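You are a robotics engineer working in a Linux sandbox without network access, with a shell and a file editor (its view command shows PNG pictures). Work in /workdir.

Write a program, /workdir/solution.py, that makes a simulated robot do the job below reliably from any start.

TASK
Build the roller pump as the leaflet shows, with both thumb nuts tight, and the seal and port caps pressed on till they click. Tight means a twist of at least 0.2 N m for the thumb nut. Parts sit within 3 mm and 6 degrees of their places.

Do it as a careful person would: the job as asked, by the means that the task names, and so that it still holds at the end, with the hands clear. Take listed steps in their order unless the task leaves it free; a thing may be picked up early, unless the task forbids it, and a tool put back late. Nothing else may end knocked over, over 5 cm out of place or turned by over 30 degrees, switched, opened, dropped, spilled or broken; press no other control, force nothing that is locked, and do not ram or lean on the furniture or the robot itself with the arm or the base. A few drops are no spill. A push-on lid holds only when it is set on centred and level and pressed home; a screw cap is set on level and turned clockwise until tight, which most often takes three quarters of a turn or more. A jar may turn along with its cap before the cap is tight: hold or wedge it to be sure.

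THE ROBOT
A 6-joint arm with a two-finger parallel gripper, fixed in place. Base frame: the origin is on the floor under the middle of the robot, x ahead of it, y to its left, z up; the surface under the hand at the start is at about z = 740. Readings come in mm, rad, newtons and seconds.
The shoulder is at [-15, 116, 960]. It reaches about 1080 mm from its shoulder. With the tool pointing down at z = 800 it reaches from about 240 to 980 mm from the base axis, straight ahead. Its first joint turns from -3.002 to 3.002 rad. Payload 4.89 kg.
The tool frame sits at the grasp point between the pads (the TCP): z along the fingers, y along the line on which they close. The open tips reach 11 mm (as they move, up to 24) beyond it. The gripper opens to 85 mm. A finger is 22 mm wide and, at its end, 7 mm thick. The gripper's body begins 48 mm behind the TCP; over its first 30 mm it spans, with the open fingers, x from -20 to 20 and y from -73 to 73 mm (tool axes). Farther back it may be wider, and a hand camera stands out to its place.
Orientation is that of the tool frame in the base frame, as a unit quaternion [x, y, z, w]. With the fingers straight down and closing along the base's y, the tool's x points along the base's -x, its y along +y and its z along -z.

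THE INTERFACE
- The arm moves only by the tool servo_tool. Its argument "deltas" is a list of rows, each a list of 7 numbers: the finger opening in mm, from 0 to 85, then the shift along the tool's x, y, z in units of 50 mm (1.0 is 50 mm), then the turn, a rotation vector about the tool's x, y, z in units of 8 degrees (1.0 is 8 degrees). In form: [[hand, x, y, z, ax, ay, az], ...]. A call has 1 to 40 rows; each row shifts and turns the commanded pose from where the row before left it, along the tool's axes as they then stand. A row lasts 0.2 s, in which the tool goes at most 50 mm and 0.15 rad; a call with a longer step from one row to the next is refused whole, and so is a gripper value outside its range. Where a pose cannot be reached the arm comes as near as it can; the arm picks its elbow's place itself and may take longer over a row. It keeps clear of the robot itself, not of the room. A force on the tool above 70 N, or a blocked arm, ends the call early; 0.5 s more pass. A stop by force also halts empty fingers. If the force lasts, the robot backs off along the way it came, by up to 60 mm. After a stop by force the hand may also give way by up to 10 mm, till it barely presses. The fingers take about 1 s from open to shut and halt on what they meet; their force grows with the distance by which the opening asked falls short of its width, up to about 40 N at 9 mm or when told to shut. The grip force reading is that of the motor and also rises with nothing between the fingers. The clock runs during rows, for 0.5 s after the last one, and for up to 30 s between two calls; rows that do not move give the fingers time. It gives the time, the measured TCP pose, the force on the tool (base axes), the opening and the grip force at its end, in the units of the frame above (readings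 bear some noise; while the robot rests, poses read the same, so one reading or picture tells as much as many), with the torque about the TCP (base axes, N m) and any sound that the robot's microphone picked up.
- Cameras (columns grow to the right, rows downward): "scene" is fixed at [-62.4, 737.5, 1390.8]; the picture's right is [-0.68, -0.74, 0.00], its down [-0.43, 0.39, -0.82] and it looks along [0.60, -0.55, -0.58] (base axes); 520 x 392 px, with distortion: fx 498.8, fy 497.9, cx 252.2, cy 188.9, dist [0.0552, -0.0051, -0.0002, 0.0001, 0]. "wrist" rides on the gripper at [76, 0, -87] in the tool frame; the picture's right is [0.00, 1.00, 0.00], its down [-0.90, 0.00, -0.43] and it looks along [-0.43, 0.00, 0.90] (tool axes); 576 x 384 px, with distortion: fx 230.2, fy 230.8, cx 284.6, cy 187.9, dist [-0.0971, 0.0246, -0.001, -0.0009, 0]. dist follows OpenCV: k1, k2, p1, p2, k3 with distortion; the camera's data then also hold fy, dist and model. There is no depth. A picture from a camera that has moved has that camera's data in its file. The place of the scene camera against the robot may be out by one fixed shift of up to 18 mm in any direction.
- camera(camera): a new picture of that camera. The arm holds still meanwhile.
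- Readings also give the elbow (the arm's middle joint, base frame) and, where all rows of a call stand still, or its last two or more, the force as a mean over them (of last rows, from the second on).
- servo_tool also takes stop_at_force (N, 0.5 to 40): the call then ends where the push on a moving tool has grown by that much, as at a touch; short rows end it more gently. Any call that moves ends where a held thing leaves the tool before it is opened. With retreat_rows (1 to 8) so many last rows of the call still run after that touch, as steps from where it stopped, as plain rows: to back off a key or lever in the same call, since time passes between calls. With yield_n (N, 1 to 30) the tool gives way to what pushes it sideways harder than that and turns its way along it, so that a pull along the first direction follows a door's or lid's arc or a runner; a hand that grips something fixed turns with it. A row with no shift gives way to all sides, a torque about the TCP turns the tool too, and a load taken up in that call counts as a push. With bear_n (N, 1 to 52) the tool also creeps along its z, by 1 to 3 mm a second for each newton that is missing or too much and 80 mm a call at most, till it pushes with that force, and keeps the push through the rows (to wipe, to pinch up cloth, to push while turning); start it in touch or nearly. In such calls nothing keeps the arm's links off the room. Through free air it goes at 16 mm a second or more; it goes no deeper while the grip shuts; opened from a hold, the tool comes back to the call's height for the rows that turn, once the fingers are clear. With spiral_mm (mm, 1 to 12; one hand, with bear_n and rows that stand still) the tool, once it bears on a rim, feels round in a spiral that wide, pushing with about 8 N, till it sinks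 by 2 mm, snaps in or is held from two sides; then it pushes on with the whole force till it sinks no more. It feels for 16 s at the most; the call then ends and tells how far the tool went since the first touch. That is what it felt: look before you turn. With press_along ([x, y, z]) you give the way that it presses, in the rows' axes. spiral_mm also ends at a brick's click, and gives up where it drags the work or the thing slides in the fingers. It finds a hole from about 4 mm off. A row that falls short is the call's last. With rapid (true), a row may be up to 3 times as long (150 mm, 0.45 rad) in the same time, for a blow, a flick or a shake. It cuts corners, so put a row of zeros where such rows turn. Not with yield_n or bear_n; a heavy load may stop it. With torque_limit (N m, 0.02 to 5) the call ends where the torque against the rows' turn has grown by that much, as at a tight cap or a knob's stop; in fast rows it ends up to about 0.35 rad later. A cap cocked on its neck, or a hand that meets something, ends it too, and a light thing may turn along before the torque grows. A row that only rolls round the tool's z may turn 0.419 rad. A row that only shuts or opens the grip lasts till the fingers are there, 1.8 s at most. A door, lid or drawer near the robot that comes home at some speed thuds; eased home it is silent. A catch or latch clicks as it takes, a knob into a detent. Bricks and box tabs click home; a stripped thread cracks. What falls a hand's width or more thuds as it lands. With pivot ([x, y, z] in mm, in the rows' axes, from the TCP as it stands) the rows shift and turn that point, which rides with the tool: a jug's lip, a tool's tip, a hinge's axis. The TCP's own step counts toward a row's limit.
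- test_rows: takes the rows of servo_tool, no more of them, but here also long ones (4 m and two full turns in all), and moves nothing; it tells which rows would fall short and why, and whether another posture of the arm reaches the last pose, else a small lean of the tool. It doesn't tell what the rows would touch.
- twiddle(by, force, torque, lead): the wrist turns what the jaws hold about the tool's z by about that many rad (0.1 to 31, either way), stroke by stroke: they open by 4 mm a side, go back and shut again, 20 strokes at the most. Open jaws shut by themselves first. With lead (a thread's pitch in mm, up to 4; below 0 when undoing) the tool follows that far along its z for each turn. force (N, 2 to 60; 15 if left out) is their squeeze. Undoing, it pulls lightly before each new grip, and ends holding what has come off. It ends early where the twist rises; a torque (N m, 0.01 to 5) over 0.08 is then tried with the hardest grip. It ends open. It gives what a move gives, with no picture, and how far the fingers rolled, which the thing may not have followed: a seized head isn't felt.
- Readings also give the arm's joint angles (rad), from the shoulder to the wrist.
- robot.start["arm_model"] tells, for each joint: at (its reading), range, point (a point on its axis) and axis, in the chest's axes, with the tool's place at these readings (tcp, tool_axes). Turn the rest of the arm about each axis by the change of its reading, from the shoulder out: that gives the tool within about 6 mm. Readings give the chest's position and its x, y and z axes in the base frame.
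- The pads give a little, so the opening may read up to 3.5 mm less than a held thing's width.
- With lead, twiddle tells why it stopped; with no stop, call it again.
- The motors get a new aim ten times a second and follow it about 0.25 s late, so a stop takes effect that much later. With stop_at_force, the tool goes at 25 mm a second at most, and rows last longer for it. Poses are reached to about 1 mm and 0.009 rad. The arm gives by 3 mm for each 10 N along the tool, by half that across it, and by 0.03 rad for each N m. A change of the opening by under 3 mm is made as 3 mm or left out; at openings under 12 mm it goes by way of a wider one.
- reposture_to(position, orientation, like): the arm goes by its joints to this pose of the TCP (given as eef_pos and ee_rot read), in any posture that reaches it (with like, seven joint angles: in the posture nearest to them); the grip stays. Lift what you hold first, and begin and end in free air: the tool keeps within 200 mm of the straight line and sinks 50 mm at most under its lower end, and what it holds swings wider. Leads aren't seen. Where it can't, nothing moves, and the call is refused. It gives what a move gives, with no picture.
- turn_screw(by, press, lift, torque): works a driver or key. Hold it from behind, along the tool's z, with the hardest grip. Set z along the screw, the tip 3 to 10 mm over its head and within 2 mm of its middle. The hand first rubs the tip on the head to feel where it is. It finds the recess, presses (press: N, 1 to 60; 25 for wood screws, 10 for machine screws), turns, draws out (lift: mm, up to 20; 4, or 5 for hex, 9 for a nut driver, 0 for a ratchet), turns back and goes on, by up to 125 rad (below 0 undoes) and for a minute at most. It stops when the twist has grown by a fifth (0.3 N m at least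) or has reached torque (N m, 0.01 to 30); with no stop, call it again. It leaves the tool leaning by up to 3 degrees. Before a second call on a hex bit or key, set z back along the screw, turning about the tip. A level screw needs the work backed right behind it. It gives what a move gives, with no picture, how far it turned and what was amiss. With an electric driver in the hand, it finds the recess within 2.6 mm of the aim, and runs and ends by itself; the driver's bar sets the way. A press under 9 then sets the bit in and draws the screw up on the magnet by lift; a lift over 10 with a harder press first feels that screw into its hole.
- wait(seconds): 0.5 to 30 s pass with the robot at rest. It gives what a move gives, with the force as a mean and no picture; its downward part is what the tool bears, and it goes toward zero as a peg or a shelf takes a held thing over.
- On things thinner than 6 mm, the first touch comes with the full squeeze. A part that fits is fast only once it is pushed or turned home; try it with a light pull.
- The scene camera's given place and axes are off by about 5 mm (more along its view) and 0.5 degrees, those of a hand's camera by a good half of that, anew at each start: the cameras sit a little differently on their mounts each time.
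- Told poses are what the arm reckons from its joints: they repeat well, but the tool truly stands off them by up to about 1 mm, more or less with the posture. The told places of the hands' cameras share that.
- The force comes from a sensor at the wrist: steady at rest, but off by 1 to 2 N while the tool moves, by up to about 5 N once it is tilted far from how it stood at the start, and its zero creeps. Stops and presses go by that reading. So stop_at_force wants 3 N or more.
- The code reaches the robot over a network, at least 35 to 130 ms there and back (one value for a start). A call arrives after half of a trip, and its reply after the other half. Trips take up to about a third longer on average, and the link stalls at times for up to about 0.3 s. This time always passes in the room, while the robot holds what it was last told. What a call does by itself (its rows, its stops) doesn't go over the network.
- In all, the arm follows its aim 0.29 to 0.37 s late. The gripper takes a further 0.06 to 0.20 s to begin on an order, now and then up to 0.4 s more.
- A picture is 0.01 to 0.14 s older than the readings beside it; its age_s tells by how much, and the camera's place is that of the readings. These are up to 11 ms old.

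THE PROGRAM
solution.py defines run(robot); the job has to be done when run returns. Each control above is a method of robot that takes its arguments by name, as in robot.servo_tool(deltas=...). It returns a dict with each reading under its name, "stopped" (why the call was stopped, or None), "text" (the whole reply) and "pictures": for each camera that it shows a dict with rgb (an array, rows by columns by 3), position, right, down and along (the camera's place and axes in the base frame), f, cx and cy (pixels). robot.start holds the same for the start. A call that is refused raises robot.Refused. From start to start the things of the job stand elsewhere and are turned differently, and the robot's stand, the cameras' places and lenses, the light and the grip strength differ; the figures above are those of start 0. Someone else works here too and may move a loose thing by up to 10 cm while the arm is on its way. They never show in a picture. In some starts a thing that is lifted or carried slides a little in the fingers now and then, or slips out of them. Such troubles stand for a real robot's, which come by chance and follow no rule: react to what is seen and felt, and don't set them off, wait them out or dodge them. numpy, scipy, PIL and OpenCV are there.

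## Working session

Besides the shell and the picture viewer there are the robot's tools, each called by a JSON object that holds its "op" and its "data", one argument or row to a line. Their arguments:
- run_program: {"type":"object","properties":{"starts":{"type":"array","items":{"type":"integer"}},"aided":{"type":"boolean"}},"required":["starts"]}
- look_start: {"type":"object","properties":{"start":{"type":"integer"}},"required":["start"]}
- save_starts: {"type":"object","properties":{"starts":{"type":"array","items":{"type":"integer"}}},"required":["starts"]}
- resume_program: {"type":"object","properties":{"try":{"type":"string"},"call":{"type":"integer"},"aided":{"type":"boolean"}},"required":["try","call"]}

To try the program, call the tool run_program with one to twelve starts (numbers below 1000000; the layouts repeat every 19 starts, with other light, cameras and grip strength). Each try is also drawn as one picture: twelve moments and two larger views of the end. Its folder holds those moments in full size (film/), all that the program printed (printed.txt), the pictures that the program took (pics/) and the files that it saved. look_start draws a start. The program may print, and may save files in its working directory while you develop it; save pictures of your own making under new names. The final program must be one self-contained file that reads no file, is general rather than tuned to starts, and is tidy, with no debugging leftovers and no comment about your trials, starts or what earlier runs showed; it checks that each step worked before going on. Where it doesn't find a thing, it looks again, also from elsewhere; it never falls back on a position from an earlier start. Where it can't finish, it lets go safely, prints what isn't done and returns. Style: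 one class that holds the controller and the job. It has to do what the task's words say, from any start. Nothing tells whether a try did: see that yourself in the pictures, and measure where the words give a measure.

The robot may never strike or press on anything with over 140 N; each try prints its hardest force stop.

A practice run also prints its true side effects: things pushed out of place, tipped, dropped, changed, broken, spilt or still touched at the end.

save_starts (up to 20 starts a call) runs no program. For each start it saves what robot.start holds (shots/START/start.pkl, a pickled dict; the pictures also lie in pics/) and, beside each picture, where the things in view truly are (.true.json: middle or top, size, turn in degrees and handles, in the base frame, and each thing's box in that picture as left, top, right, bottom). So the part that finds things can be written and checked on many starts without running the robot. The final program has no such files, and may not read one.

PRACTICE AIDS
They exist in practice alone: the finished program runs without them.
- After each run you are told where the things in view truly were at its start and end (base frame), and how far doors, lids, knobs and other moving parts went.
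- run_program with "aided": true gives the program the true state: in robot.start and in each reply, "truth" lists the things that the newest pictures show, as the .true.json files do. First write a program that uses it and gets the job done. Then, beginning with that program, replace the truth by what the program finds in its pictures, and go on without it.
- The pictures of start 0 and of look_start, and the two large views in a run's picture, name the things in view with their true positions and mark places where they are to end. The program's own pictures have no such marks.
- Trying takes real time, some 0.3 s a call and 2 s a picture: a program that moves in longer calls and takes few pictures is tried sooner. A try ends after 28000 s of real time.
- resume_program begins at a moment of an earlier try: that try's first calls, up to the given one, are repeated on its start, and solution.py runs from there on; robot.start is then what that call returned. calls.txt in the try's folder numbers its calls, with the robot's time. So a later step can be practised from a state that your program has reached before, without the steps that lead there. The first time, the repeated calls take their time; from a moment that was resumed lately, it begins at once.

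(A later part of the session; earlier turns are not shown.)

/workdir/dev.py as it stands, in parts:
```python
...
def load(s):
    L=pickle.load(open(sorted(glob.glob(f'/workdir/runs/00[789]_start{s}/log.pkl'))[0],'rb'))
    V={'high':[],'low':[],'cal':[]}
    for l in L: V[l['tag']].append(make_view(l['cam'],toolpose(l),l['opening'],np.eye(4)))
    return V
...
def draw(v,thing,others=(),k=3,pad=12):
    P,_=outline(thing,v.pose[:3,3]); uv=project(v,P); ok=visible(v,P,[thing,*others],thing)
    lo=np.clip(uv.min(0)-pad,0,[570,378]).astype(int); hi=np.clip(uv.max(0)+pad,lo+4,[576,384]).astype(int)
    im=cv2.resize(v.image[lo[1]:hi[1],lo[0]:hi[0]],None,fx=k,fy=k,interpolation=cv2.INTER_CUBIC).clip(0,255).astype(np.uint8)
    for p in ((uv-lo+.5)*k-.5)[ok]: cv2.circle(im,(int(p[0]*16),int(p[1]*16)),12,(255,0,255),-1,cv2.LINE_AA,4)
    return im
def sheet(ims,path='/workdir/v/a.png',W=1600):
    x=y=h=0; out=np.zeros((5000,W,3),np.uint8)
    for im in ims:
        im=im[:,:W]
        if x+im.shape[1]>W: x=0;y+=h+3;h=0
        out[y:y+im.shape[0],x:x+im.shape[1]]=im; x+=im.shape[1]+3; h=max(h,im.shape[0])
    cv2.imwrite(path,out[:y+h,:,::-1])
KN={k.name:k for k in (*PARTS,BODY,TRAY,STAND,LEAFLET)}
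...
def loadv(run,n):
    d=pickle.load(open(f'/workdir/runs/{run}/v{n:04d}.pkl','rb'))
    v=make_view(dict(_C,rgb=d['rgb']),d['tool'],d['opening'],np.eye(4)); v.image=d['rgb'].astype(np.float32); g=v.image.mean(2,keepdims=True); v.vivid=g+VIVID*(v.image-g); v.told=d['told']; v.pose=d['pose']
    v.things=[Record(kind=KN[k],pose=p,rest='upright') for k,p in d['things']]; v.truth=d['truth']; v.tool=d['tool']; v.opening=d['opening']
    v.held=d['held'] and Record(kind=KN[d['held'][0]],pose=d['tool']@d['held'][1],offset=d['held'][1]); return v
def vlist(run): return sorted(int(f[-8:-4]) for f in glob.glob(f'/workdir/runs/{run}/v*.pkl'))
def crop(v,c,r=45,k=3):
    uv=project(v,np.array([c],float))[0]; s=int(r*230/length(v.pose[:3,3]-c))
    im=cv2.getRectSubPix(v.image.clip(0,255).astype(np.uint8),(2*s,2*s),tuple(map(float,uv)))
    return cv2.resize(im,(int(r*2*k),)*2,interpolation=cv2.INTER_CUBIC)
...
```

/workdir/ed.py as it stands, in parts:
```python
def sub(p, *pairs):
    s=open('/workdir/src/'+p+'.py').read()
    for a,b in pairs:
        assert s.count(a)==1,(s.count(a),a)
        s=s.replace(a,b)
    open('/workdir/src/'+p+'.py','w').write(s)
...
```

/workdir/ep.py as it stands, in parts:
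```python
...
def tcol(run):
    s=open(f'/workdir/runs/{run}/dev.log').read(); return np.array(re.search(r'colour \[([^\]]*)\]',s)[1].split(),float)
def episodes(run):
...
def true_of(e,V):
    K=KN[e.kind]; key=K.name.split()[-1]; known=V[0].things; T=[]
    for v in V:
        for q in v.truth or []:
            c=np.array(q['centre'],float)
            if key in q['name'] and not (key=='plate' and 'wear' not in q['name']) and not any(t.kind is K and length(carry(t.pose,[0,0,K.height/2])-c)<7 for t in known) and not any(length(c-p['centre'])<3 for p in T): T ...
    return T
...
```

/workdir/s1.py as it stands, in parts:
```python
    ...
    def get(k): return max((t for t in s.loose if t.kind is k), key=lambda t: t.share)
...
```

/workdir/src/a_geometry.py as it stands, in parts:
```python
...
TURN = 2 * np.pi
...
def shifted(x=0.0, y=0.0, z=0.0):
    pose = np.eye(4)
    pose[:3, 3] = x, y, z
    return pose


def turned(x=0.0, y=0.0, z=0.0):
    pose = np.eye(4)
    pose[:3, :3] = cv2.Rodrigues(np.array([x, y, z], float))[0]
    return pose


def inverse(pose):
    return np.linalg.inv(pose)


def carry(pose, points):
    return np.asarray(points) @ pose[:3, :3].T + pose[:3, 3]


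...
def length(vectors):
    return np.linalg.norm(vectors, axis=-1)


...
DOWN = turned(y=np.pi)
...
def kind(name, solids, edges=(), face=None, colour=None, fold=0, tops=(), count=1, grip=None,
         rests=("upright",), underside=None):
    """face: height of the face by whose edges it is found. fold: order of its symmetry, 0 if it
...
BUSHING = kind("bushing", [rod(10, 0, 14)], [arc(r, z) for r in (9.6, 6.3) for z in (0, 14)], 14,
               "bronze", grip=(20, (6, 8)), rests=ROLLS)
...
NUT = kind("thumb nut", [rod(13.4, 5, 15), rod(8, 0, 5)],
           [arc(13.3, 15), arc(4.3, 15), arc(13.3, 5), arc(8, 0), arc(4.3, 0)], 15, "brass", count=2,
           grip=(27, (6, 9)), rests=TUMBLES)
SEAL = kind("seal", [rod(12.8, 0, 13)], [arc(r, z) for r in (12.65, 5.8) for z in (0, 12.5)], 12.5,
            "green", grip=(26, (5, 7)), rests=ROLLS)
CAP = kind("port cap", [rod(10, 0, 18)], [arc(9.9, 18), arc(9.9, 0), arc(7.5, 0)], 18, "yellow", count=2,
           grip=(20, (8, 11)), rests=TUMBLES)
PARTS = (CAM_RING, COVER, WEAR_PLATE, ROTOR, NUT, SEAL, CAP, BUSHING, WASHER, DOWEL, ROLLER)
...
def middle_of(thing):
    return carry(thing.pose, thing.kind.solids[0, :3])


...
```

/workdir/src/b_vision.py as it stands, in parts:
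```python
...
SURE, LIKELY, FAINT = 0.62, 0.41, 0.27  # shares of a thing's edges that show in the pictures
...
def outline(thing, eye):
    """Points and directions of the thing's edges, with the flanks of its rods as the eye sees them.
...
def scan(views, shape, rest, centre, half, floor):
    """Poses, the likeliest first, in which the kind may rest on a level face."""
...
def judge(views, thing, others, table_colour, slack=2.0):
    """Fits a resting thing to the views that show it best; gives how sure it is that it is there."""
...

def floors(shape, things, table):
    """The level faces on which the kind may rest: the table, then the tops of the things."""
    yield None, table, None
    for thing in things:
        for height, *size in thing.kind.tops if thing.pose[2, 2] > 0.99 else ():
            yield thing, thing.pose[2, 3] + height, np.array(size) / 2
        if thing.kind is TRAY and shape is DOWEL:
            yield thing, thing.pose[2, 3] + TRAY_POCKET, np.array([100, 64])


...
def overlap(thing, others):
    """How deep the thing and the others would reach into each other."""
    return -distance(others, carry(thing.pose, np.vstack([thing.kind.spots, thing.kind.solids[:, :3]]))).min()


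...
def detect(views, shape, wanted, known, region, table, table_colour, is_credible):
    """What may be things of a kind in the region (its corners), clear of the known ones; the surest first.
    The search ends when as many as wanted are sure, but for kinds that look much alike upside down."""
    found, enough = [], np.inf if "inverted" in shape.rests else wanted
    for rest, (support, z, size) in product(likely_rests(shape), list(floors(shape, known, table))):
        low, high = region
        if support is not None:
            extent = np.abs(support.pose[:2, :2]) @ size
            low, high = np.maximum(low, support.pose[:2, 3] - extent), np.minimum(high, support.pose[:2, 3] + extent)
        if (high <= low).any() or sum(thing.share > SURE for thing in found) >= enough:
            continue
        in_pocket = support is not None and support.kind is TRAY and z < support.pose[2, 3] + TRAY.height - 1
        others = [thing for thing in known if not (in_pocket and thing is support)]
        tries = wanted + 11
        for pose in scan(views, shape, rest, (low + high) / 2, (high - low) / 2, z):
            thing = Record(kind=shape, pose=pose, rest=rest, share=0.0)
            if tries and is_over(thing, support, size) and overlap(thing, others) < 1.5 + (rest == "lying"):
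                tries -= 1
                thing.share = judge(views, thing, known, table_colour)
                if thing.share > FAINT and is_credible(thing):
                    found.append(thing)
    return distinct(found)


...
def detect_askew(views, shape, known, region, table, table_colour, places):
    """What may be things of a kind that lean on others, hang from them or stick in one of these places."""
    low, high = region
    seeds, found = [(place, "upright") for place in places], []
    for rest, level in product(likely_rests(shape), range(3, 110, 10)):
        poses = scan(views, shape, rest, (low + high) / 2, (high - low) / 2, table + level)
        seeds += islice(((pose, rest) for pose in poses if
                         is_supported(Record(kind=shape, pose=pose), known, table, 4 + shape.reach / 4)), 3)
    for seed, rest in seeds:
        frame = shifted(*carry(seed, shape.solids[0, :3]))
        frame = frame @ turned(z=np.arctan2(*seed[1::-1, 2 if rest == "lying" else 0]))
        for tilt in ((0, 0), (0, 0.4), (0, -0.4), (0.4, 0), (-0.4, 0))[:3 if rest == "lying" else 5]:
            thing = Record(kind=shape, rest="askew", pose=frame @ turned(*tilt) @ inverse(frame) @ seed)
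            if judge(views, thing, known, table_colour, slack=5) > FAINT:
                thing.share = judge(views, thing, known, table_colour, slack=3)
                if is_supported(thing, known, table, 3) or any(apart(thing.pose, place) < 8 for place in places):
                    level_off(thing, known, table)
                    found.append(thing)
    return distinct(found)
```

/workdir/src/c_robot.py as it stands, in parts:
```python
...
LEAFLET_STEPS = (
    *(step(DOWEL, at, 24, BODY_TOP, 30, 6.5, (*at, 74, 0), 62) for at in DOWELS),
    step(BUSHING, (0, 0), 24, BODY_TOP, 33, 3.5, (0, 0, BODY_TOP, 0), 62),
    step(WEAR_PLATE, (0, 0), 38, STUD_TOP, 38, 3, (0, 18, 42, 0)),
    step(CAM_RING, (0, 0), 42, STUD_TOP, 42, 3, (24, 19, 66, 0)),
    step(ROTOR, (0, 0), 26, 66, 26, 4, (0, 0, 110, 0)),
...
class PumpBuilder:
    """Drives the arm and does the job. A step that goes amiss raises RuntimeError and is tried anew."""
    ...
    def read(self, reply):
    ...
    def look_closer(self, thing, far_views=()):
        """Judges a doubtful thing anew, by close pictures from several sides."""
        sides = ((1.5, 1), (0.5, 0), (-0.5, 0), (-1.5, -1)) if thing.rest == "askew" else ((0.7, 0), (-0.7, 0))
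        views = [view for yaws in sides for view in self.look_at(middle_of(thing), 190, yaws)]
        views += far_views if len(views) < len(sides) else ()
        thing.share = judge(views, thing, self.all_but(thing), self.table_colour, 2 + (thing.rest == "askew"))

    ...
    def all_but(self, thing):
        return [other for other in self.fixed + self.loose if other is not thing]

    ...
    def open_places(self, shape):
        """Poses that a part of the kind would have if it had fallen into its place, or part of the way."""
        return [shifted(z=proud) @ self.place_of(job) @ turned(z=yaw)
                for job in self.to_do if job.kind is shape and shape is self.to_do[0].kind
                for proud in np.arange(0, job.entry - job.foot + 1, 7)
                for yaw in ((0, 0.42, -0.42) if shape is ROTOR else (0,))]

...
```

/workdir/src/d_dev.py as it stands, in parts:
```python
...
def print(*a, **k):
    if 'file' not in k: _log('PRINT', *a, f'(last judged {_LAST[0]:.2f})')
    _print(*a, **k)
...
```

```bash
cd /workdir && cat src/d_dev.py && cat build.py && cat lg.sh && cat t20.py && cat ep.py | head -60
```

```text
# ======================= DEV HOOKS (not in the final program) =======================
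import pickle as _pk, base64 as _b64, traceback as _tb, time as _time, sys as _sys
np.set_printoptions(precision=2, suppress=True, linewidth=220)
_KN = {k.name: k for k in (*PARTS, BODY, TRAY, STAND, LEAFLET)}
_KNOWN = ['time','eef_pos','ee_rot','force','moment','opening','gripper_force','joint angles','elbow',"joints allow a turn about the tool's z of",'chest position','chest axes','stopped','mean force']
_LOG = open('dev.log', 'w')
def _log(*a):
    print(f"[{_R.n} {_R.t:.0f}s]", *a, file=_LOG, flush=True)
class _Robot:
    def __init__(s, r, n): s._r = r; s.n = n; s.t = 0; s.start = r.start; s.truth = None; s.Refused = r.Refused
    def __getattr__(s, k):
        f = getattr(s._r, k)
        def g(**kw):
            if k == 'servo_tool' and _ARM and len(kw) == 1 and len(kw['deltas']) >= 6 and kw['deltas'][0][0] == 0: kw = _drop(kw['deltas'])
            s.n += 1; r = f(**kw); s.t = r.get('time', s.t)
            if k == 'camera': s.truth = r.get('truth')
            else:
                x = [l for l in r['text'].split('\n') if l.split(':')[0] not in _KNOWN and 'changed by as much' not in l and 'stops so far' not in l]
                if 'bear_n' in kw or k != 'servo_tool': x.append(r['eef_pos'])
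                if r['stopped'] and 'stop_at_force' not in kw and not x: x = [r['stopped']]
                if x: _log('   reply', k, [q for q in kw if q != 'deltas'], x, 'w', r['opening'], 'F', r['force'])
            return r
        return g
def _wrap(name, after):
    f = getattr(PumpBuilder, name)
    def g(self, *a, **k):
        r = f(self, *a, **k); m = after(self, r, *a, **k)
        if m: _log(name, m)
        return r
    setattr(PumpBuilder, name, g)
def _p(t): return f"{t.kind.name}{'' if getattr(t,'rest','upright')=='upright' else ' '+t.rest} {middle_of(t).round(0)} {getattr(t,'share',0):.2f}"
_VIEWS = []
def _ph(s, v):
    _VIEWS.append(_R.n)
    _pk.dump(dict(told=v.told, pose=v.pose, rgb=v.image.round().clip(0,255).astype(np.uint8), tool=s.tool, opening=s.reading['opening'], truth=_R.truth,
                  held=s.held and (s.held.thing.kind.name, s.held.offset), things=[(t.kind.name, t.pose) for t in s.fixed + s.loose]), open(f'v{_R.n:04d}.pkl', 'wb'))
_wrap('photo', _ph)

_wrap('calibrate', lambda s, r, v: f"body {s.body.pose[:3,3]} {np.degrees(yaw_of(s.body.pose)):.2f} mount {s.mount[:3,3]} {rotation_of(s.mount)*1000} colour {s.table_colour}")
_wrap('get_bearings', lambda s, r: ' | '.join(_p(t) for t in s.fixed))
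def _tr(t):
    tr = [q for q in _R.truth or [] if t.kind.name.split()[-1] in q['name']]
    c = carry(t.pose, [0, 0, t.kind.height / 2]); q = min(tr, key=lambda q: length(q['centre'] - c), default=None)
    return f" tilt {np.degrees(np.arccos(t.pose[2,2].clip(-1,1))):.0f}" + (f" (truth d {(q['centre']-c).round(0)} tilt {q.get('tilt',0)})" if q else '')
_wrap('survey', lambda s, r, c, g, sought=None, least=0: f"{c.round(0)} {len(g[0])*len(g[1])} spots for {sought and sought.name}, {len(s.loose)} loose, lacking {[k.name for k in PARTS if s.lacking(k)]}: " + ' | '.join(_p(t) for t in s.loose if t.share < 0.55 or t.rest != 'upright'))
_wrap('plan_grip', lambda s, r, t: _p(t) + (' NONE' if r is None else f" lean {np.degrees(np.arccos(min(1,-r[0][2,2]))):.0f} roll {posture(s.shoulder,r[0]).roll:.2f} span {posture(s.shoulder,r[0]).span:.0f} w {r[1]} +{r[2]-r[1]} tool in thing {(inverse(t.pose)@r[0])[:3,3].round(1)}"))
_wrap('pick', lambda s, r, t, *a: f"share {_LAST[0]:.2f} w {s.held.width} offset {s.held.offset[:3,3].round(1)}")
def _ch(s, r, v):
    t = s.held.thing; tr = [q for q in _R.truth or [] if t.kind.name.split()[-1] in q['name'] and length(np.array(q['centre']) - t.pose[:3,3]) < 70]
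    tr = min(tr, key=lambda q: length(np.array(q['centre']) - carry(t.pose, [0,0,t.kind.height/2])), default=None)
    return f"slid {r:.1f}" + (f" truth d {((tr['centre']-carry(t.pose,[0,0,t.kind.height/2]))@s.tool[:3,:3]).round(1)} tilt {tr.get('tilt',0)}" if tr else '')
_wrap('check_held', _ch)
_wrap('insert', lambda s, r, j: f"foot {s.held.thing.pose[2,3]-s.table:.1f} (release {j.release}) off {(s.held.thing.pose-s.place_of(j))[:2,3].round(1)} F {s.reading['force']}")
_wrap('feel_top', lambda s, r, *a: f"{r:.1f} for {a[2]:.1f}")
_wrap('push', lambda s, r, *a: f"click {s.clicked} at {r:.1f} for {a[0]:.1f} peak {_PEAK[0]:.0f} side {_PEAK[1]:.0f}")
_wrap('look_into_ring', lambda s, r, side: f"{len(r)} rotor {np.degrees(yaw_of(inverse(s.body.pose)@s.rotor().pose)):.1f}")
_wrap('pocket_is_full', lambda s, r, j: f"{r}")
_wrap('set_down', lambda s, r: f'lost {len(s.lost)}')
_wrap('look_closer', lambda s, r, t, *a: _p(t) + _tr(t))
_wrap('drag', lambda s, r, t: f'{r} ' + _p(t) + f" F {s.reading['force']}")
_ARM, _RNG, _DONE = {}, np.random.default_rng(), {}
def _drop(rows):
    if _ARM['skip']:
        _ARM['skip'] -= 1; return dict(deltas=rows)
    n, w = len(rows), min(85, _ARM['w'] + 5)
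    cut = int({'early': _RNG.integers(1, 6), 'mid': n * _RNG.uniform(0.3, 0.8), 'late': max(1, n - _RNG.integers(4, 11)), 'hover': 0}[_ARM['mode']])
    cut = min(cut, 28); _log('FORCED DROP', _ARM['mode'], cut, 'of', n); _ARM.clear()
    return dict(deltas=rows[:cut] + [[w, *r[1:]] for r in rows[cut:cut + 3]] + [[w] + [0] * 6] * 2 + [[0] * 7] * 6)
_insert = PumpBuilder.insert
def _ins(s, job):
    i = [j is job for j in LEAFLET_STEPS].index(True)
    if _RNG.random() < _DROP[i > 11] * (1 if job.kind is not ROLLER else 0.6) and i not in _DONE:
        _DONE[i] = 1; mode = _RNG.choice(['early', 'mid', 'late', 'hover'], p=[0.15, 0.25, 0.5, 0.1])
        _ARM.update(mode=mode, w=s.held.width, skip=0)
        if mode == 'hover':
            _ARM.clear(); ch = s.check_held
            def once(v):
                del s.check_held; r = ch(v); _ARM.update(mode=mode, w=s.held.width, skip=0); s.follow([s.aim] * 6); return r
            s.check_held = once
    return _insert(s, job)
PumpBuilder.insert = _ins
_PEAK, _LAST = [0, 0], [0]
_read, _judge, _do = PumpBuilder.read, judge, PumpBuilder.do
def _rd(s, r):
    if r['force'][2] > _PEAK[0]: _PEAK[:] = r['force'][2], length(r['force'][:2])
    if s.held and r['opening'] < s.held.width - 4: _log('LOST', s.held.thing.kind.name, 'at', carry(inverse(s.body.pose), r['eef_pos']).round(0), 'in body; body', s.body.pose[:2, 3].round(0))
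    return _read(s, r)
PumpBuilder.read = _rd
def judge(*a, **k):
    _LAST[0] = _judge(*a, **k); return _LAST[0]
_print = print
def print(*a, **k):
    if 'file' not in k: _log('PRINT', *a, f'(last judged {_LAST[0]:.2f})')
    _print(*a, **k)
def _pack(t): return {k: (v.name if k == 'kind' else v) for k, v in vars(t).items()}
def _dodo(s, job):
    i = [j is job for j in LEAFLET_STEPS].index(True); _PEAK[:] = 0, 0
    _log(f'==== step {i} {job.kind.name}')
    _pk.dump(dict(n=_R.n, i=i, aim=s.aim, hand=s.hand, mount=s.mount, table=s.table, table_colour=s.table_colour, shoulder=s.shoulder, reading={k: v for k, v in s.reading.items() if k not in ('pictures', 'truth')},
                  fixed=[_pack(t) for t in s.fixed], loose=[_pack(t) for t in s.loose]), open(f'state{i}.pkl', 'wb'))
    if i in _STOP: raise SystemExit
    return _do(s, job)
PumpBuilder.do = _dodo
_run = run
def run(robot):
    global _R
    st = _pk.loads(_b64.b64decode(_STATE)) if _STATE else None
    _R = _Robot(robot, st['n'] if st else 0)
    try:
        if not st: return _run(_R)
        _R.start = dict(st['reading'], arm_model={'point': [[60, 0, 0]]})
        s = PumpBuilder(_R)
        for k in ('aim', 'hand', 'mount', 'table', 'table_colour', 'shoulder'): setattr(s, k, st[k])
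        s.fixed, s.loose = ([Record(**dict(t, kind=_KN[t['kind']])) for t in st[k]] for k in ('fixed', 'loose'))
        s.body, s.to_do = s.fixed[0], list(LEAFLET_STEPS[st['i']:])
        if '_special' in globals(): return _special(s)
        s.get_bearings = s.take_stock = lambda: None
        s.build()
    except SystemExit: pass
    except BaseException:
        _log(_tb.format_exc()); _print(_tb.format_exc()[-900:])
    finally: _log('END')
import sys,base64,pickle
src=''.join(open(f'/workdir/src/{n}.py').read() for n in ('a_geometry','b_vision','c_robot'))
a=dict(x.split('=') if '=' in x else (x,1) for x in sys.argv[1:])
if a:
    st=''
    if 'state' in a:
        run,i=a['state'].split(':'); raw=open(f'/workdir/runs/{run}/state{i}.pkl','rb').read(); st=base64.b64encode(raw).decode(); print('resume',run,'call',pickle.loads(raw)['n'])
    src+=open('/workdir/src/d_dev.py').read()+f"\n_STATE={st!r}\n_STOP=[{a.get('stop','')}]\n_DROP=[{a.get('drop','0,0')}]\n"
    if 'special' in a: src+=open(a['special']).read()
open('/workdir/solution.py','w').write(src); compile(src,'s','exec')
#!/bin/bash
# lg.sh RUN [from-step [to-step]]
awk -v a="${2:--1}" -v b="${3:-99}" 'BEGIN{s=-1} /==== step/{s=$5} /^(Traceback|  |$|During)/{next} {if(s>=a&&s<=b)print}' runs/$1/dev.log | grep -v "==== step\|\['stops so far[^']*'\]\|heard: thud\|check_held slid 0.0\|set_down lost 0" | sed 's/  */ /g; s/ roll [-0-9.]* span [0-9]*//; s/ [0-9]*s\]/]/; s/; trying again//; s/stops so far[^,]*, the hardest at [0-9]* N//; s/(the readings are from after the stop); the commanded pose is now the measured one//; s/\. / /g; s/\.\]/]/g' | cut -c1-${W:-170}
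# the whole search (without look_closer) on recorded episodes
from ep import *
exec(open('/workdir/src/c_robot.py').read())
part=int(sys.argv[1]); E=[]
for run in RUNS+['025_start51','025_start52']:
    for e in episodes(run):
        e.key=(run,e.kind,e.step) if run<'025' else e.n
        if e.count==6 and not any(x.key==e.key for x in E): E.append(e)
OLD={}
for e in E[part::2]:
    t0=time.time(); V=[loadv(e.run,n) for n in e.ids]; K=KN[e.kind]; G=V[:e.count]; known=V[e.count-1].things
    b=PumpBuilder.__new__(PumpBuilder); b.body=known[0]; b.table=known[0].pose[2,3]; b.table_colour=tcol(e.run); b.misses=[]; b.fixed=known; b.loose=[]; b.to_do=list(LEAFLET_STEPS[max(e.step,0):])
    if e.run not in OLD:
        after=loadv(e.run,[n for n in vlist(e.run) if n>e.stock[-1]][0]).things
        OLD={e.run:Record(views=[loadv(e.run,n) for n in e.stock[:21]],fixtures=[k for k in after if k.kind not in PARTS],parts=[(k.kind,middle_of(k)) for k in after])}
    b.stock=OLD[e.run]
    region=(e.centre+[-75,-130]-110,e.centre+[75,130]+130); sc=(region,b.table,b.table_colour)
    F=distinct(detect(G,K,1,known,*sc,b.is_credible)+detect_askew(G,K,known,*sc,b.open_places(K)))
    F=[f for f in F if b.is_credible(f)]; T=true_of(e,V); o=[]
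    for f in F[:3]:
        c=carry(f.pose,[0,0,K.height/2]); q=min(T,key=lambda q:length(c-q['centre']),default=None); d=length(c-q['centre']) if q else 99
        o.append(f"{f.rest[:3]} {f.share:.2f} "+(f"OK d{d:.0f} t{np.degrees(np.arccos(f.pose[2,2].clip(-1,1))):.0f}/{q.get('tilt',0)}" if d<8 else str(carry(inverse(b.body.pose),c).round(0).astype(int).tolist()).replace(' ','')))
    print(e.run[-2:],e.n,K.name,len(T),' | '.join(o),f'{time.time()-t0:.0f}s',flush=True)
# episodes of lost-part searches in dev runs
from dev import *
import re,os
def tcol(run):
    s=open(f'/workdir/runs/{run}/dev.log').read(); return np.array(re.search(r'colour \[([^\]]*)\]',s)[1].split(),float)
def episodes(run):
    L=[l for l in open(f'/workdir/runs/{run}/dev.log') if re.match(r'\[\d+ ',l)]
    vs=vlist(run); prev=0; out=[]; step=-1; stock=None
    for l in L:
        n=int(l[1:].split()[0])
        if '==== step' in l: step=int(l.split()[4])
        m=re.search(r'survey \[([^\]]*)\] (\d+) spots for ([a-zA-Z ]+),',l)
        if m:
            ids=[k for k in vs if prev<k<=n]
            if m[3]=='None': stock=stock or ids
            else: out.append(Record(run=run,ids=ids,count=int(m[2]),kind=m[3],centre=np.array(m[1].split(),float),step=step,n=n,stock=stock))
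        if 'look_closer' not in l and ' reply ' not in l: prev=n
    return out
def true_of(e,V):
    K=KN[e.kind]; key=K.name.split()[-1]; known=V[0].things; T=[]
    for v in V:
        for q in v.truth or []:
            c=np.array(q['centre'],float)
            if key in q['name'] and not (key=='plate' and 'wear' not in q['name']) and not any(t.kind is K and length(carry(t.pose,[0,0,K.height/2])-c)<7 for t in known) and not any(length(c-p['centre'])<3 for p in T): T.append(q)
    return T
RUNS=sorted(d for d in os.listdir('/workdir/runs') if d.startswith('024'))
if __name__=='__main__':
    for run in RUNS:
        for e in episodes(run):
            V=[loadv(run,n) for n in e.ids]
            if not V: continue
            b=V[0].things[0].pose
            print(run[-2:],e.step,e.n,e.kind,e.count,len(V),[(carry(inverse(b),q['centre']).round(0).astype(int).tolist(),q.get('tilt',0)) for q in true_of(e,V)])
```

```bash
cd /workdir && python3 build.py && cat dev.py && cat > t21.py <<'E'
# one episode in detail
from ep import *
exec(open('/workdir/src/c_robot.py').read())
def setup(run,n):
    run=[r for r in os.listdir('runs') if r.endswith(run) and r>='024'][0] if len(run)<3 else run
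    e=[x for x in episodes(run) if x.n==n][0]
    V=[loadv(e.run,k) for k in e.ids]; K=KN[e.kind]; G=V[:e.count]; known=V[e.count-1].things
    b=PumpBuilder.__new__(PumpBuilder); b.body=known[0]; b.table=known[0].pose[2,3]; b.table_colour=tcol(e.run); b.misses=[]; b.fixed=known; b.loose=[]; b.to_do=list(LEAFLET_STEPS[max(e.step,0):])
    after=loadv(e.run,[k for k in vlist(e.run) if k>e.stock[-1]][0]).things
    b.stock=Record(views=[loadv(e.run,k) for k in e.stock[:21]],fixtures=[k for k in after if k.kind not in PARTS],parts=[(k.kind,middle_of(k)) for k in after])
    region=(e.centre+[-75,-130]-110,e.centre+[75,130]+130)
    return e,V,K,G,known,b,(region,b.table,b.table_colour)
def desc(f,T):
    c=carry(f.pose,[0,0,f.kind.height/2]); q=min(T,key=lambda q:length(c-q['centre']),default=None); d=length(c-q['centre']) if q else 99
    return f"{f.rest[:3]} {f.share:.2f} d{d:.0f} {c.round(0)} t{np.degrees(np.arccos(f.pose[2,2].clip(-1,1))):.0f}"
if __name__=='__main__':
    e,V,K,G,known,b,sc=setup(sys.argv[1],int(sys.argv[2])); T=true_of(e,V); print([(q['centre'],q.get('tilt'),q.get('turn')) for q in T])
    _d=distinct
    def distinct(found):
        print(' all:',[desc(f,T) for f in sorted(found,key=lambda f:-f.share)[:8]]); return _d(found)
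    import dev; 
    for m in (dev,): m.__dict__['distinct']=distinct
    F=detect(G,K,1,known,*sc,b.is_credible); print([desc(f,T) for f in F])
    F=detect_askew(G,K,known,*sc,b.open_places(K)); print([desc(f,T) for f in F])
E
export OMP_NUM_THREADS=1; (python3 t21.py 46 1075 > /tmp/a1.txt 2>&1 &  python3 t21.py 43 217 > /tmp/a2.txt 2>&1; wait); sleep 15; cat /tmp/a1.txt /tmp/a2.txt
```

```text
import pickle,glob,time,sys
exec(open('/workdir/src/a_geometry.py').read()+open('/workdir/src/b_vision.py').read())
np.set_printoptions(precision=2,suppress=True,linewidth=200)
def toolpose(l):
    T=shifted(*l['eef_pos']); T[:3,:3]=Rotation.from_quat(l['ee_rot']).as_matrix(); return T
def load(s):
    L=pickle.load(open(sorted(glob.glob(f'/workdir/runs/00[789]_start{s}/log.pkl'))[0],'rb'))
    V={'high':[],'low':[],'cal':[]}
    for l in L: V[l['tag']].append(make_view(l['cam'],toolpose(l),l['opening'],np.eye(4)))
    return V
TRUTH=pickle.load(open('/workdir/truth.pkl','rb'))
def draw(v,thing,others=(),k=3,pad=12):
    P,_=outline(thing,v.pose[:3,3]); uv=project(v,P); ok=visible(v,P,[thing,*others],thing)
    lo=np.clip(uv.min(0)-pad,0,[570,378]).astype(int); hi=np.clip(uv.max(0)+pad,lo+4,[576,384]).astype(int)
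    im=cv2.resize(v.image[lo[1]:hi[1],lo[0]:hi[0]],None,fx=k,fy=k,interpolation=cv2.INTER_CUBIC).clip(0,255).astype(np.uint8)
    for p in ((uv-lo+.5)*k-.5)[ok]: cv2.circle(im,(int(p[0]*16),int(p[1]*16)),12,(255,0,255),-1,cv2.LINE_AA,4)
    return im
def sheet(ims,path='/workdir/v/a.png',W=1600):
    x=y=h=0; out=np.zeros((5000,W,3),np.uint8)
    for im in ims:
        im=im[:,:W]
        if x+im.shape[1]>W: x=0;y+=h+3;h=0
        out[y:y+im.shape[0],x:x+im.shape[1]]=im; x+=im.shape[1]+3; h=max(h,im.shape[0])
    cv2.imwrite(path,out[:y+h,:,::-1])
KN={k.name:k for k in (*PARTS,BODY,TRAY,STAND,LEAFLET)}
_C=pickle.load(open(sorted(glob.glob('/workdir/runs/007_start0/log.pkl'))[0],'rb'))[0]['cam']
def loadv(run,n):
    d=pickle.load(open(f'/workdir/runs/{run}/v{n:04d}.pkl','rb'))
    v=make_view(dict(_C,rgb=d['rgb']),d['tool'],d['opening'],np.eye(4)); v.image=d['rgb'].astype(np.float32); g=v.image.mean(2,keepdims=True); v.vivid=g+VIVID*(v.image-g); v.told=d['told']; v.pose=d['pose']
    v.things=[Record(kind=KN[k],pose=p,rest='upright') for k,p in d['things']]; v.truth=d['truth']; v.tool=d['tool']; v.opening=d['opening']
    v.held=d['held'] and Record(kind=KN[d['held'][0]],pose=d['tool']@d['held'][1],offset=d['held'][1]); return v
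def vlist(run): return sorted(int(f[-8:-4]) for f in glob.glob(f'/workdir/runs/{run}/v*.pkl'))
def crop(v,c,r=45,k=3):
    uv=project(v,np.array([c],float))[0]; s=int(r*230/length(v.pose[:3,3]-c))
    im=cv2.getRectSubPix(v.image.clip(0,255).astype(np.uint8),(2*s,2*s),tuple(map(float,uv)))
    return cv2.resize(im,(int(r*2*k),)*2,interpolation=cv2.INTER_CUBIC)
def near(run,a,b): return [loadv(run,n) for n in vlist(run) if a<=n<=b]
[([644.0, 110.0, 750.0], 90, None)]
 all: ['upr 0.60 d2 [643. 110. 748.] t0', 'lyi 0.54 d1 [644. 111. 749.] t90', 'inv 0.40 d2 [643. 110. 748.] t180']
['upr 0.60 d2 [643. 110. 748.] t0']
 all: ['upr 0.62 d2 [643. 110. 748.] t0', 'upr 0.61 d2 [643. 110. 748.] t0', 'upr 0.60 d2 [643. 110. 748.] t0', 'upr 0.59 d2 [643. 110. 748.] t0', 'upr 0.59 d2 [643. 110. 748.] t0', 'lyi 0.56 d1 [644. 111. 749.] t90', 'lyi 0.53 d1 [644. 111. 749.] t90', 'lyi 0.52 d1 [644. 111. 749.] t90']
['upr 0.62 d2 [643. 110. 748.] t0', 'ask 0.50 d106 [712. 105. 831.] t63', 'ask 0.40 d132 [706. 195. 830.] t16']
[([655.0, 241.0, 744.0], 90, None)]
 all: ['lyi 0.60 d242 [565.  17. 757.] t90', 'upr 0.28 d97 [683. 169. 802.] t0']
['lyi 0.60 d242 [565.  17. 757.] t90', 'upr 0.28 d97 [683. 169. 802.] t0']
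 all: ['ask 0.45 d287 [522. 493. 768.] t26', 'ask 0.35 d285 [521. 492. 766.] t19', 'ask 0.34 d162 [660. 398. 784.] t24']
['ask 0.45 d287 [522. 493. 768.] t26', 'ask 0.34 d162 [660. 398. 784.] t24']
```

```bash
cd /workdir && cat > x.py <<'E'
from t21 import *
ims=[]
e,V,K,G,known,b,sc=setup('46',1075); T=true_of(e,V); c=np.array(T[0]['centre'])
print(len(G),len(V))
for v in sorted(V,key=lambda v:length(v.pose[:3,3]-c))[:8]: ims.append(crop(v,c,30,3))
e,V,K,G,known,b,sc=setup('43',217); T=true_of(e,V); c=np.array(T[0]['centre'])
print([(k.kind.name,middle_of(k).round(0)) for k in known if length(middle_of(k)-c)<70])
for v in sorted(V,key=lambda v:length(v.pose[:3,3]-c))[:5]: ims.append(crop(v,c,50,3))
low,high=sc[0]
P=scan(G,K,'lying',(low+high)/2,(high-low)/2,b.table)
for i,p in enumerate(P):
    t=Record(kind=K,pose=p,rest='lying')
    if length(middle_of(t)-c)<25: print(i,middle_of(t).round(0),np.degrees(np.arctan2(*p[1::-1,2])).round(),overlap(t,known),judge(G,t,known,b.table_colour))
print([ (i,round(overlap(Record(kind=K,pose=p),known),1)) for i,p in enumerate(P[:60])])
sheet(ims)
E
OMP_NUM_THREADS=1 python3 x.py
```

```text
6 18
[('roller', array([652., 237., 751.]))]
5 [655. 242. 743.] 93.0 4.650283018448696 0.0
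36 [662. 222. 743.] 93.0 2.8932029096420138 0.08609035201012016
77 [638. 230. 743.] 107.0 -5.820515822950881 0.024045421334255787
[(0, np.float64(2.9)), (1, np.float64(2.9)), (2, np.float64(-46.1)), (3, np.float64(4.7)), (4, np.float64(5.5)), (5, np.float64(4.7)), (6, np.float64(5.1)), (7, np.float64(4.9)), (8, np.float64(0.8)), (9, np.float64(1.0)), (10, np.float64(2.0)), (11, np.float64(1.0)), (12, np.float64(1.0)), (13, np.float64(0.7)), (14, np.float64(1.1)), (15, np.float64(5.5)), (16, np.float64(2.0)), (17, np.float64(2.0)), (18, np.float64(1.9)), (19, np.float64(2.0)), (20, np.float64(4.0)), (21, np.float64(2.0)), (22, np.float64(5.8)), (23, np.float64(2.0)), (24, np.float64(2.0)), (25, np.float64(2.7)), (26, np.float64(2.0)), (27, np.float64(13.2)), (28, np.float64(2.0)), (29, np.float64(-3.1)), (30, np.float64(2.9)), (31, np.float64(7.2)), (32, np.float64(-8.7)), (33, np.float64(-1.6)), (34, np.float64(9.2)), (35, np.float64(9.1)), (36, np.float64(2.9)), (37, np.float64(0.8)), (38, np.float64(4.0)), (39, np.float64(2.9)), (40, np.float64(4.0)), (41, np.float64(2.9)), (42, np.float64(2.9)), (43, np.float64(4.0)), (44, np.float64(4.0)), (45, np.float64(2.9)), (46, np.float64(-0.7)), (47, np.float64(0.1)), (48, np.float64(2.9)), (49, np.float64(4.0)), (50, np.float64(2.9)), (51, np.float64(2.9)), (52, np.float64(4.0)), (53, np.float64(2.9)), (54, np.float64(-18.1)), (55, np.float64(2.9)), (56, np.float64(4.0)), (57, np.float64(-4.7)), (58, np.float64(-0.6)), (59, np.float64(4.0))]
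```

View /workdir/v/a.png

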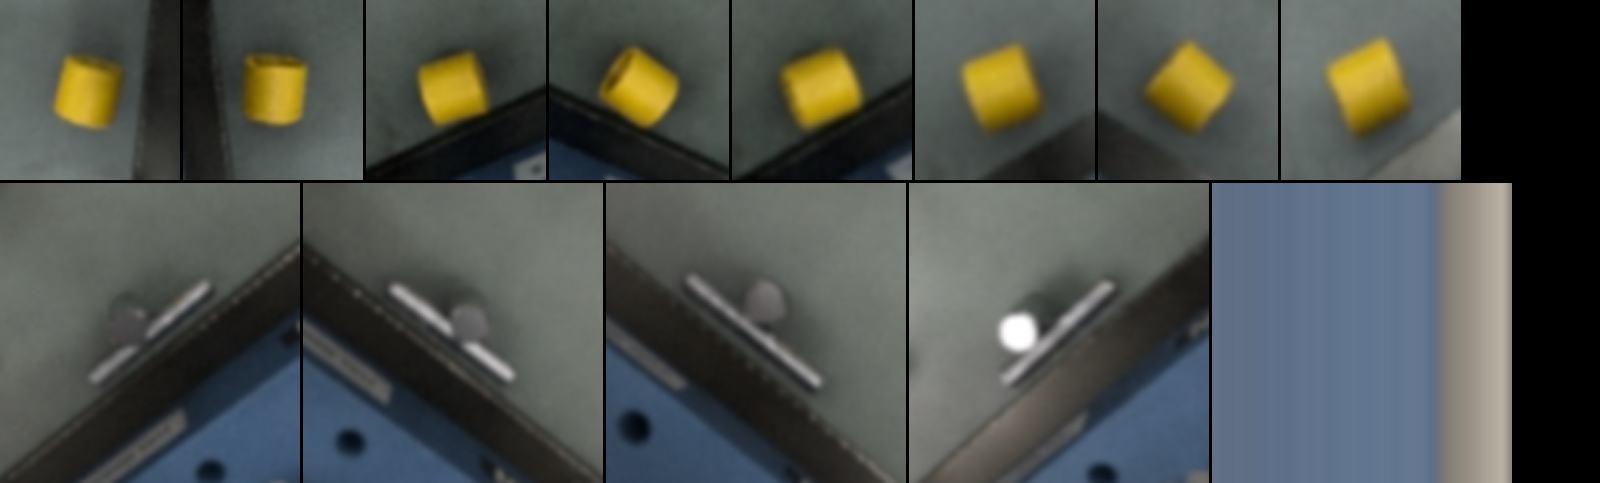

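```bash
cd /workdir && cat > x.py <<'E'
from t21 import *
ims=[]
e,V,K,G,known,b,sc=setup('46',1075); T=true_of(e,V); c=np.array(T[0]['centre'])
C=sorted(V,key=lambda v:length(v.pose[:3,3]-c))[:4]
for rest in ('upright','lying','inverted'):
    for p in scan(G,K,rest,c[:2],np.array([15,15]),b.table)[:2]:
      for flip in ((0,1) if rest=='lying' else (0,)):
        t=Record(kind=K,pose=p@shifted(z=18)@turned(x=np.pi) if flip else p,rest=rest)
        s=judge(G,t,known,b.table_colour); s2=judge(C,t,known,b.table_colour); s3=judge(C[:2],t,known,b.table_colour)
        print(rest,flip,middle_of(t).round(1),round(s,2),round(s2,2),round(s3,2))
        if s>.3: ims+=[draw(v,t,known,5) for v in C]
sheet(ims)
E
OMP_NUM_THREADS=1 python3 x.py
```

```text
upright 0 [643.6 109.5 747.9] 0.6 0.54 0.59
lying 0 [643.5 109.6 748.9] 0.54 0.52 0.59
lying 1 [643.1 109.6 748.9] 0.53 0.55 0.62
inverted 0 [643.7 109.4 747.9] 0.4 0.39 0.44
```

View /workdir/v/a.png

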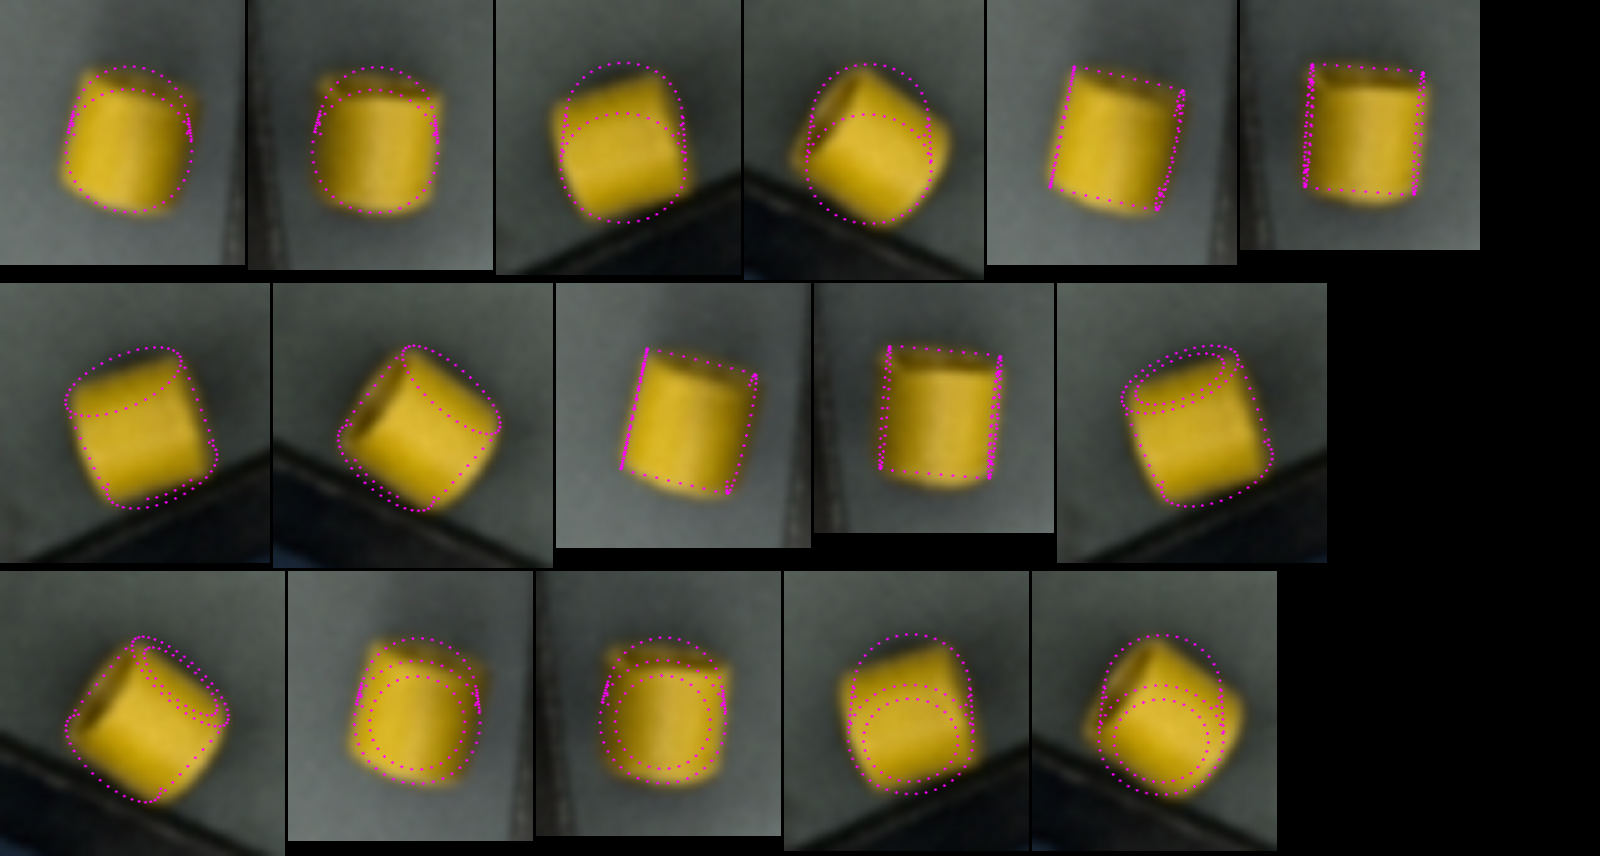

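```bash
cd /workdir && cp -r src cache/src_025 && cat > x.py <<'E'
from ed import *
sub('src/b_vision.py',
('''def floors(shape, things, table):''','''def look_alikes(thing):
    """Copies of the thing in its own pose and in those in which it has much the same outline."""
    shape, ways = thing.kind, [(thing.pose, thing.rest)]
    if shape in (BUSHING, SEAL, NUT, CAP) and abs(thing.pose[2, 2]) < 0.6:
        middle = shifted(*middle_of(thing))
        ways.append((middle @ turned(z=TURN / 4) @ inverse(middle) @ thing.pose, thing.rest))
    if shape in (NUT, CAP):
        ways += [(pose @ shifted(z=shape.height) @ DOWN, {"upright": "inverted", "inverted": "upright"}.get(rest, rest))
                 for pose, rest in ways]
    return [Record(kind=shape, pose=pose, rest=rest) for pose, rest in ways]


def identify(views, thing, others, table_colour, slack=2.0):
    """Gives the thing the pose, rest and share of that of its look-alikes which the views bear out best."""
    copies = look_alikes(thing)
    for copy in copies:
        copy.share = judge(views, copy, others, table_colour, slack)
    vars(thing).update(vars(max(copies, key=lambda copy: copy.share)))


def floors(shape, things, table):'''),
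('''                thing.share = judge(views, thing, known, table_colour)
                if thing.share > FAINT and is_credible''','''                identify(views, thing, known, table_colour)
                if thing.share > FAINT and is_credible'''),
('''                thing.share = judge(views, thing, known, table_colour, slack=3)
''','''                identify(views, thing, known, table_colour, slack=3)
'''))
sub('src/c_robot.py',
('''        thing.share = judge(views, thing, self.all_but(thing), self.table_colour, 2 + (thing.rest == "askew"))''',
'''        identify(views, thing, self.all_but(thing), self.table_colour, 2 + (thing.rest == "askew"))'''))
E
python3 x.py; cat > x.py <<'E'
from t21 import *
part=int(sys.argv[1]); E=[]
for run in RUNS+['025_start51','025_start52']:
    for e in episodes(run):
        e.key=(run,e.kind,e.step) if run<'025' else e.n
        if e.count==6 and not any(x.key==e.key for x in E) and e.kind in('port cap','thumb nut','seal','bushing'): E.append(e)
for e in E[part::2]:
    e,V,K,G,known,b,sc=setup(e.run,e.n); T=true_of(e,V)
    if not T: continue
    c=np.array(T[0]['centre']); F=detect(G,K,1,known,(c[:2]-25,c[:2]+25),*sc[1:],b.is_credible)
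    print(e.run[-2:],e.n,K.name,T[0].get('tilt',0),[desc(f,T) for f in F[:1]],end=' ')
    for f in F[:1]:
        for VV in (G,V):
            L=look_alikes(f); print([(l.rest[:3],round(float(judge(VV,l,known,b.table_colour)),2)) for l in L],end=' ')
    print(flush=True)
E
export OMP_NUM_THREADS=1; python3 x.py 0 > /tmp/a1.txt 2>&1 &  python3 x.py 1 > /tmp/a2.txt 2>&1; wait; cat /tmp/a1.txt /tmp/a2.txt
```

```text
38 427 bushing 0 ['upr 0.89 d1 [653. 260. 785.] t0'] Traceback (most recent call last):
  File "/workdir/x.py", line 14, in <module>
    L=look_alikes(f); print([(l.rest[:3],round(float(judge(VV,l,known,b.table_colour)),2)) for l in L],end=' ')
      ^^^^^^^^^^^
NameError: name 'look_alikes' is not defined
39 188 bushing 44 ['upr 0.30 d7 [655. 156. 785.] t0'] Traceback (most recent call last):
  File "/workdir/x.py", line 14, in <module>
    L=look_alikes(f); print([(l.rest[:3],round(float(judge(VV,l,known,b.table_colour)),2)) for l in L],end=' ')
      ^^^^^^^^^^^
NameError: name 'look_alikes' is not definedTraceback (most recent call last):
  File "/workdir/x.py", line 2, in <module>
    sub('src/b_vision.py',
    ~~~^^^^^^^^^^^^^^^^^^^
    ('''def floors(shape, things, table):''','''def look_alikes(thing):
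    ^^^^^^^^^^^^^^^^^^^^^^^^^^^^^^^^^^^^^^^^^^^^^^^^^^^^^^^^^^^^^^^^^^^
    ...<24 lines>...
    ''','''                identify(views, thing, known, table_colour, slack=3)
    ^^^^^^^^^^^^^^^^^^^^^^^^^^^^^^^^^^^^^^^^^^^^^^^^^^^^^^^^^^^^^^^^^^^^^^^^^^^
    '''))
    ^^^^^
  File "/workdir/ed.py", line 2, in sub
    s=open('/workdir/src/'+p+'.py').read()
      ~~~~^^^^^^^^^^^^^^^^^^^^^^^^^
FileNotFoundError: [Errno 2] No such file or directory: '/workdir/src/src/b_vision.py.py'
```

```bash
cd /workdir && cat ed.py && cp x.py t22.py && cat > x.py <<'E'
from ed import *
sub('b_vision',
('''def floors(shape, things, table):''','''def look_alikes(thing):
    """Copies of the thing in its own pose and in those in which it has much the same outline."""
    shape, ways = thing.kind, [(thing.pose, thing.rest)]
    if shape in (BUSHING, SEAL, NUT, CAP) and abs(thing.pose[2, 2]) < 0.6:
        middle = shifted(*middle_of(thing))
        ways.append((middle @ turned(z=TURN / 4) @ inverse(middle) @ thing.pose, thing.rest))
    if shape in (NUT, CAP):
        ways += [(pose @ shifted(z=shape.height) @ DOWN, {"upright": "inverted", "inverted": "upright"}.get(rest, rest))
                 for pose, rest in ways]
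    return [Record(kind=shape, pose=pose, rest=rest) for pose, rest in ways]


def identify(views, thing, others, table_colour, slack=2.0):
    """Gives the thing the pose, rest and share of that of its look-alikes which the views bear out best."""
    copies = look_alikes(thing)
    for copy in copies:
        copy.share = judge(views, copy, others, table_colour, slack)
    vars(thing).update(vars(max(copies, key=lambda copy: copy.share)))


def floors(shape, things, table):'''),
('''                thing.share = judge(views, thing, known, table_colour)
                if thing.share > FAINT and is_credible''','''                identify(views, thing, known, table_colour)
                if thing.share > FAINT and is_credible'''),
('''                thing.share = judge(views, thing, known, table_colour, slack=3)
''','''                identify(views, thing, known, table_colour, slack=3)
'''))
sub('c_robot',
('''        thing.share = judge(views, thing, self.all_but(thing), self.table_colour, 2 + (thing.rest == "askew"))''',
'''        identify(views, thing, self.all_but(thing), self.table_colour, 2 + (thing.rest == "askew"))'''))
E
python3 x.py; export OMP_NUM_THREADS=1; python3 t22.py 0 > /tmp/a1.txt 2>&1 &  python3 t22.py 1 > /tmp/a2.txt 2>&1; wait; cat /tmp/a1.txt /tmp/a2.txt
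```

```text
def sub(p, *pairs):
    s=open('/workdir/src/'+p+'.py').read()
    for a,b in pairs:
        assert s.count(a)==1,(s.count(a),a)
        s=s.replace(a,b)
    open('/workdir/src/'+p+'.py','w').write(s)
def swap(p, name, new):
    """replace the def of that name (method or function) by new text"""
    import re
    s=open('/workdir/src/'+p+'.py').read()
    m=re.search(r'^( *)def '+name+r'\(.*?\n(?=\n*(?:\1(?:def|#|@) ?|def |class |# -|[A-Z_]+ ?[=,]|\Z))',s,re.S|re.M)
    s=s[:m.start()]+new.strip('\n')+'\n'+s[m.end():]
    open('/workdir/src/'+p+'.py','w').write(s)
38 427 bushing 0 ['upr 0.89 d1 [653. 260. 785.] t0'] [('upr', 0.9)] [('upr', 0.91)] 
42 318 bushing 0 ['upr 0.97 d1 [480. 560. 747.] t0'] [('upr', 0.96)] [('upr', 0.97)] 
46 172 bushing 0 ['upr 0.85 d1 [618. 187. 746.] t0'] [('upr', 0.86)] [('upr', 0.9)] 
46 1075 port cap 90 ['lyi 0.76 d1 [644. 110. 749.] t90'] [('lyi', 0.76), ('lyi', 0.54), ('lyi', 0.75), ('lyi', 0.54)] [('lyi', 0.73), ('lyi', 0.54), ('lyi', 0.76), ('lyi', 0.49)] 
52 314 bushing 0 ['upr 0.94 d1 [600. 585. 746.] t0'] [('upr', 0.94)] [('upr', 0.98)] 
39 188 bushing 44 ['upr 0.30 d7 [655. 156. 785.] t0'] [('upr', 0.3)] [('upr', 0.47)] 
45 284 bushing 0 ['upr 0.91 d1 [723. 188. 785.] t0'] [('upr', 0.91)] [('upr', 0.91)] 
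47 383 bushing 90 ['lyi 0.83 d1 [723. 329. 749.] t90'] [('lyi', 0.83), ('lyi', 0.39)] [('lyi', 0.88), ('lyi', 0.35)] 
49 222 bushing 0 ['upr 0.92 d2 [687. 138. 786.] t0'] [('upr', 0.93)] [('upr', 0.94)] 
51 341 bushing 0 ['upr 0.85 d1 [701. 525. 746.] t0'] [('upr', 0.85)] [('upr', 0.88)] 
```

```bash
cd /workdir && cat > x.py <<'E'
from dev import *
import os
for run in sorted(os.listdir('runs')):
    if run<'022': continue
    seen={}
    for n in vlist(run):
        d=pickle.load(open(f'/workdir/runs/{run}/v{n:04d}.pkl','rb'))
        for q in d['truth'] or []:
            if ('cap' in q['name'] or 'nut' in q['name']) and q.get('tilt',0)>30: seen.setdefault((q['name'],tuple(np.round(np.array(q['centre'])/10)*10),round(q['tilt'],-1)),[]).append(n)
    for k,v in seen.items(): print(run,k[0],[int(x) for x in k[1]],k[2],len(v),v[0],v[-1])
E
python3 x.py
```

```text
024_start46 port cap [640, 110, 750] 90 34 1041 1134
```

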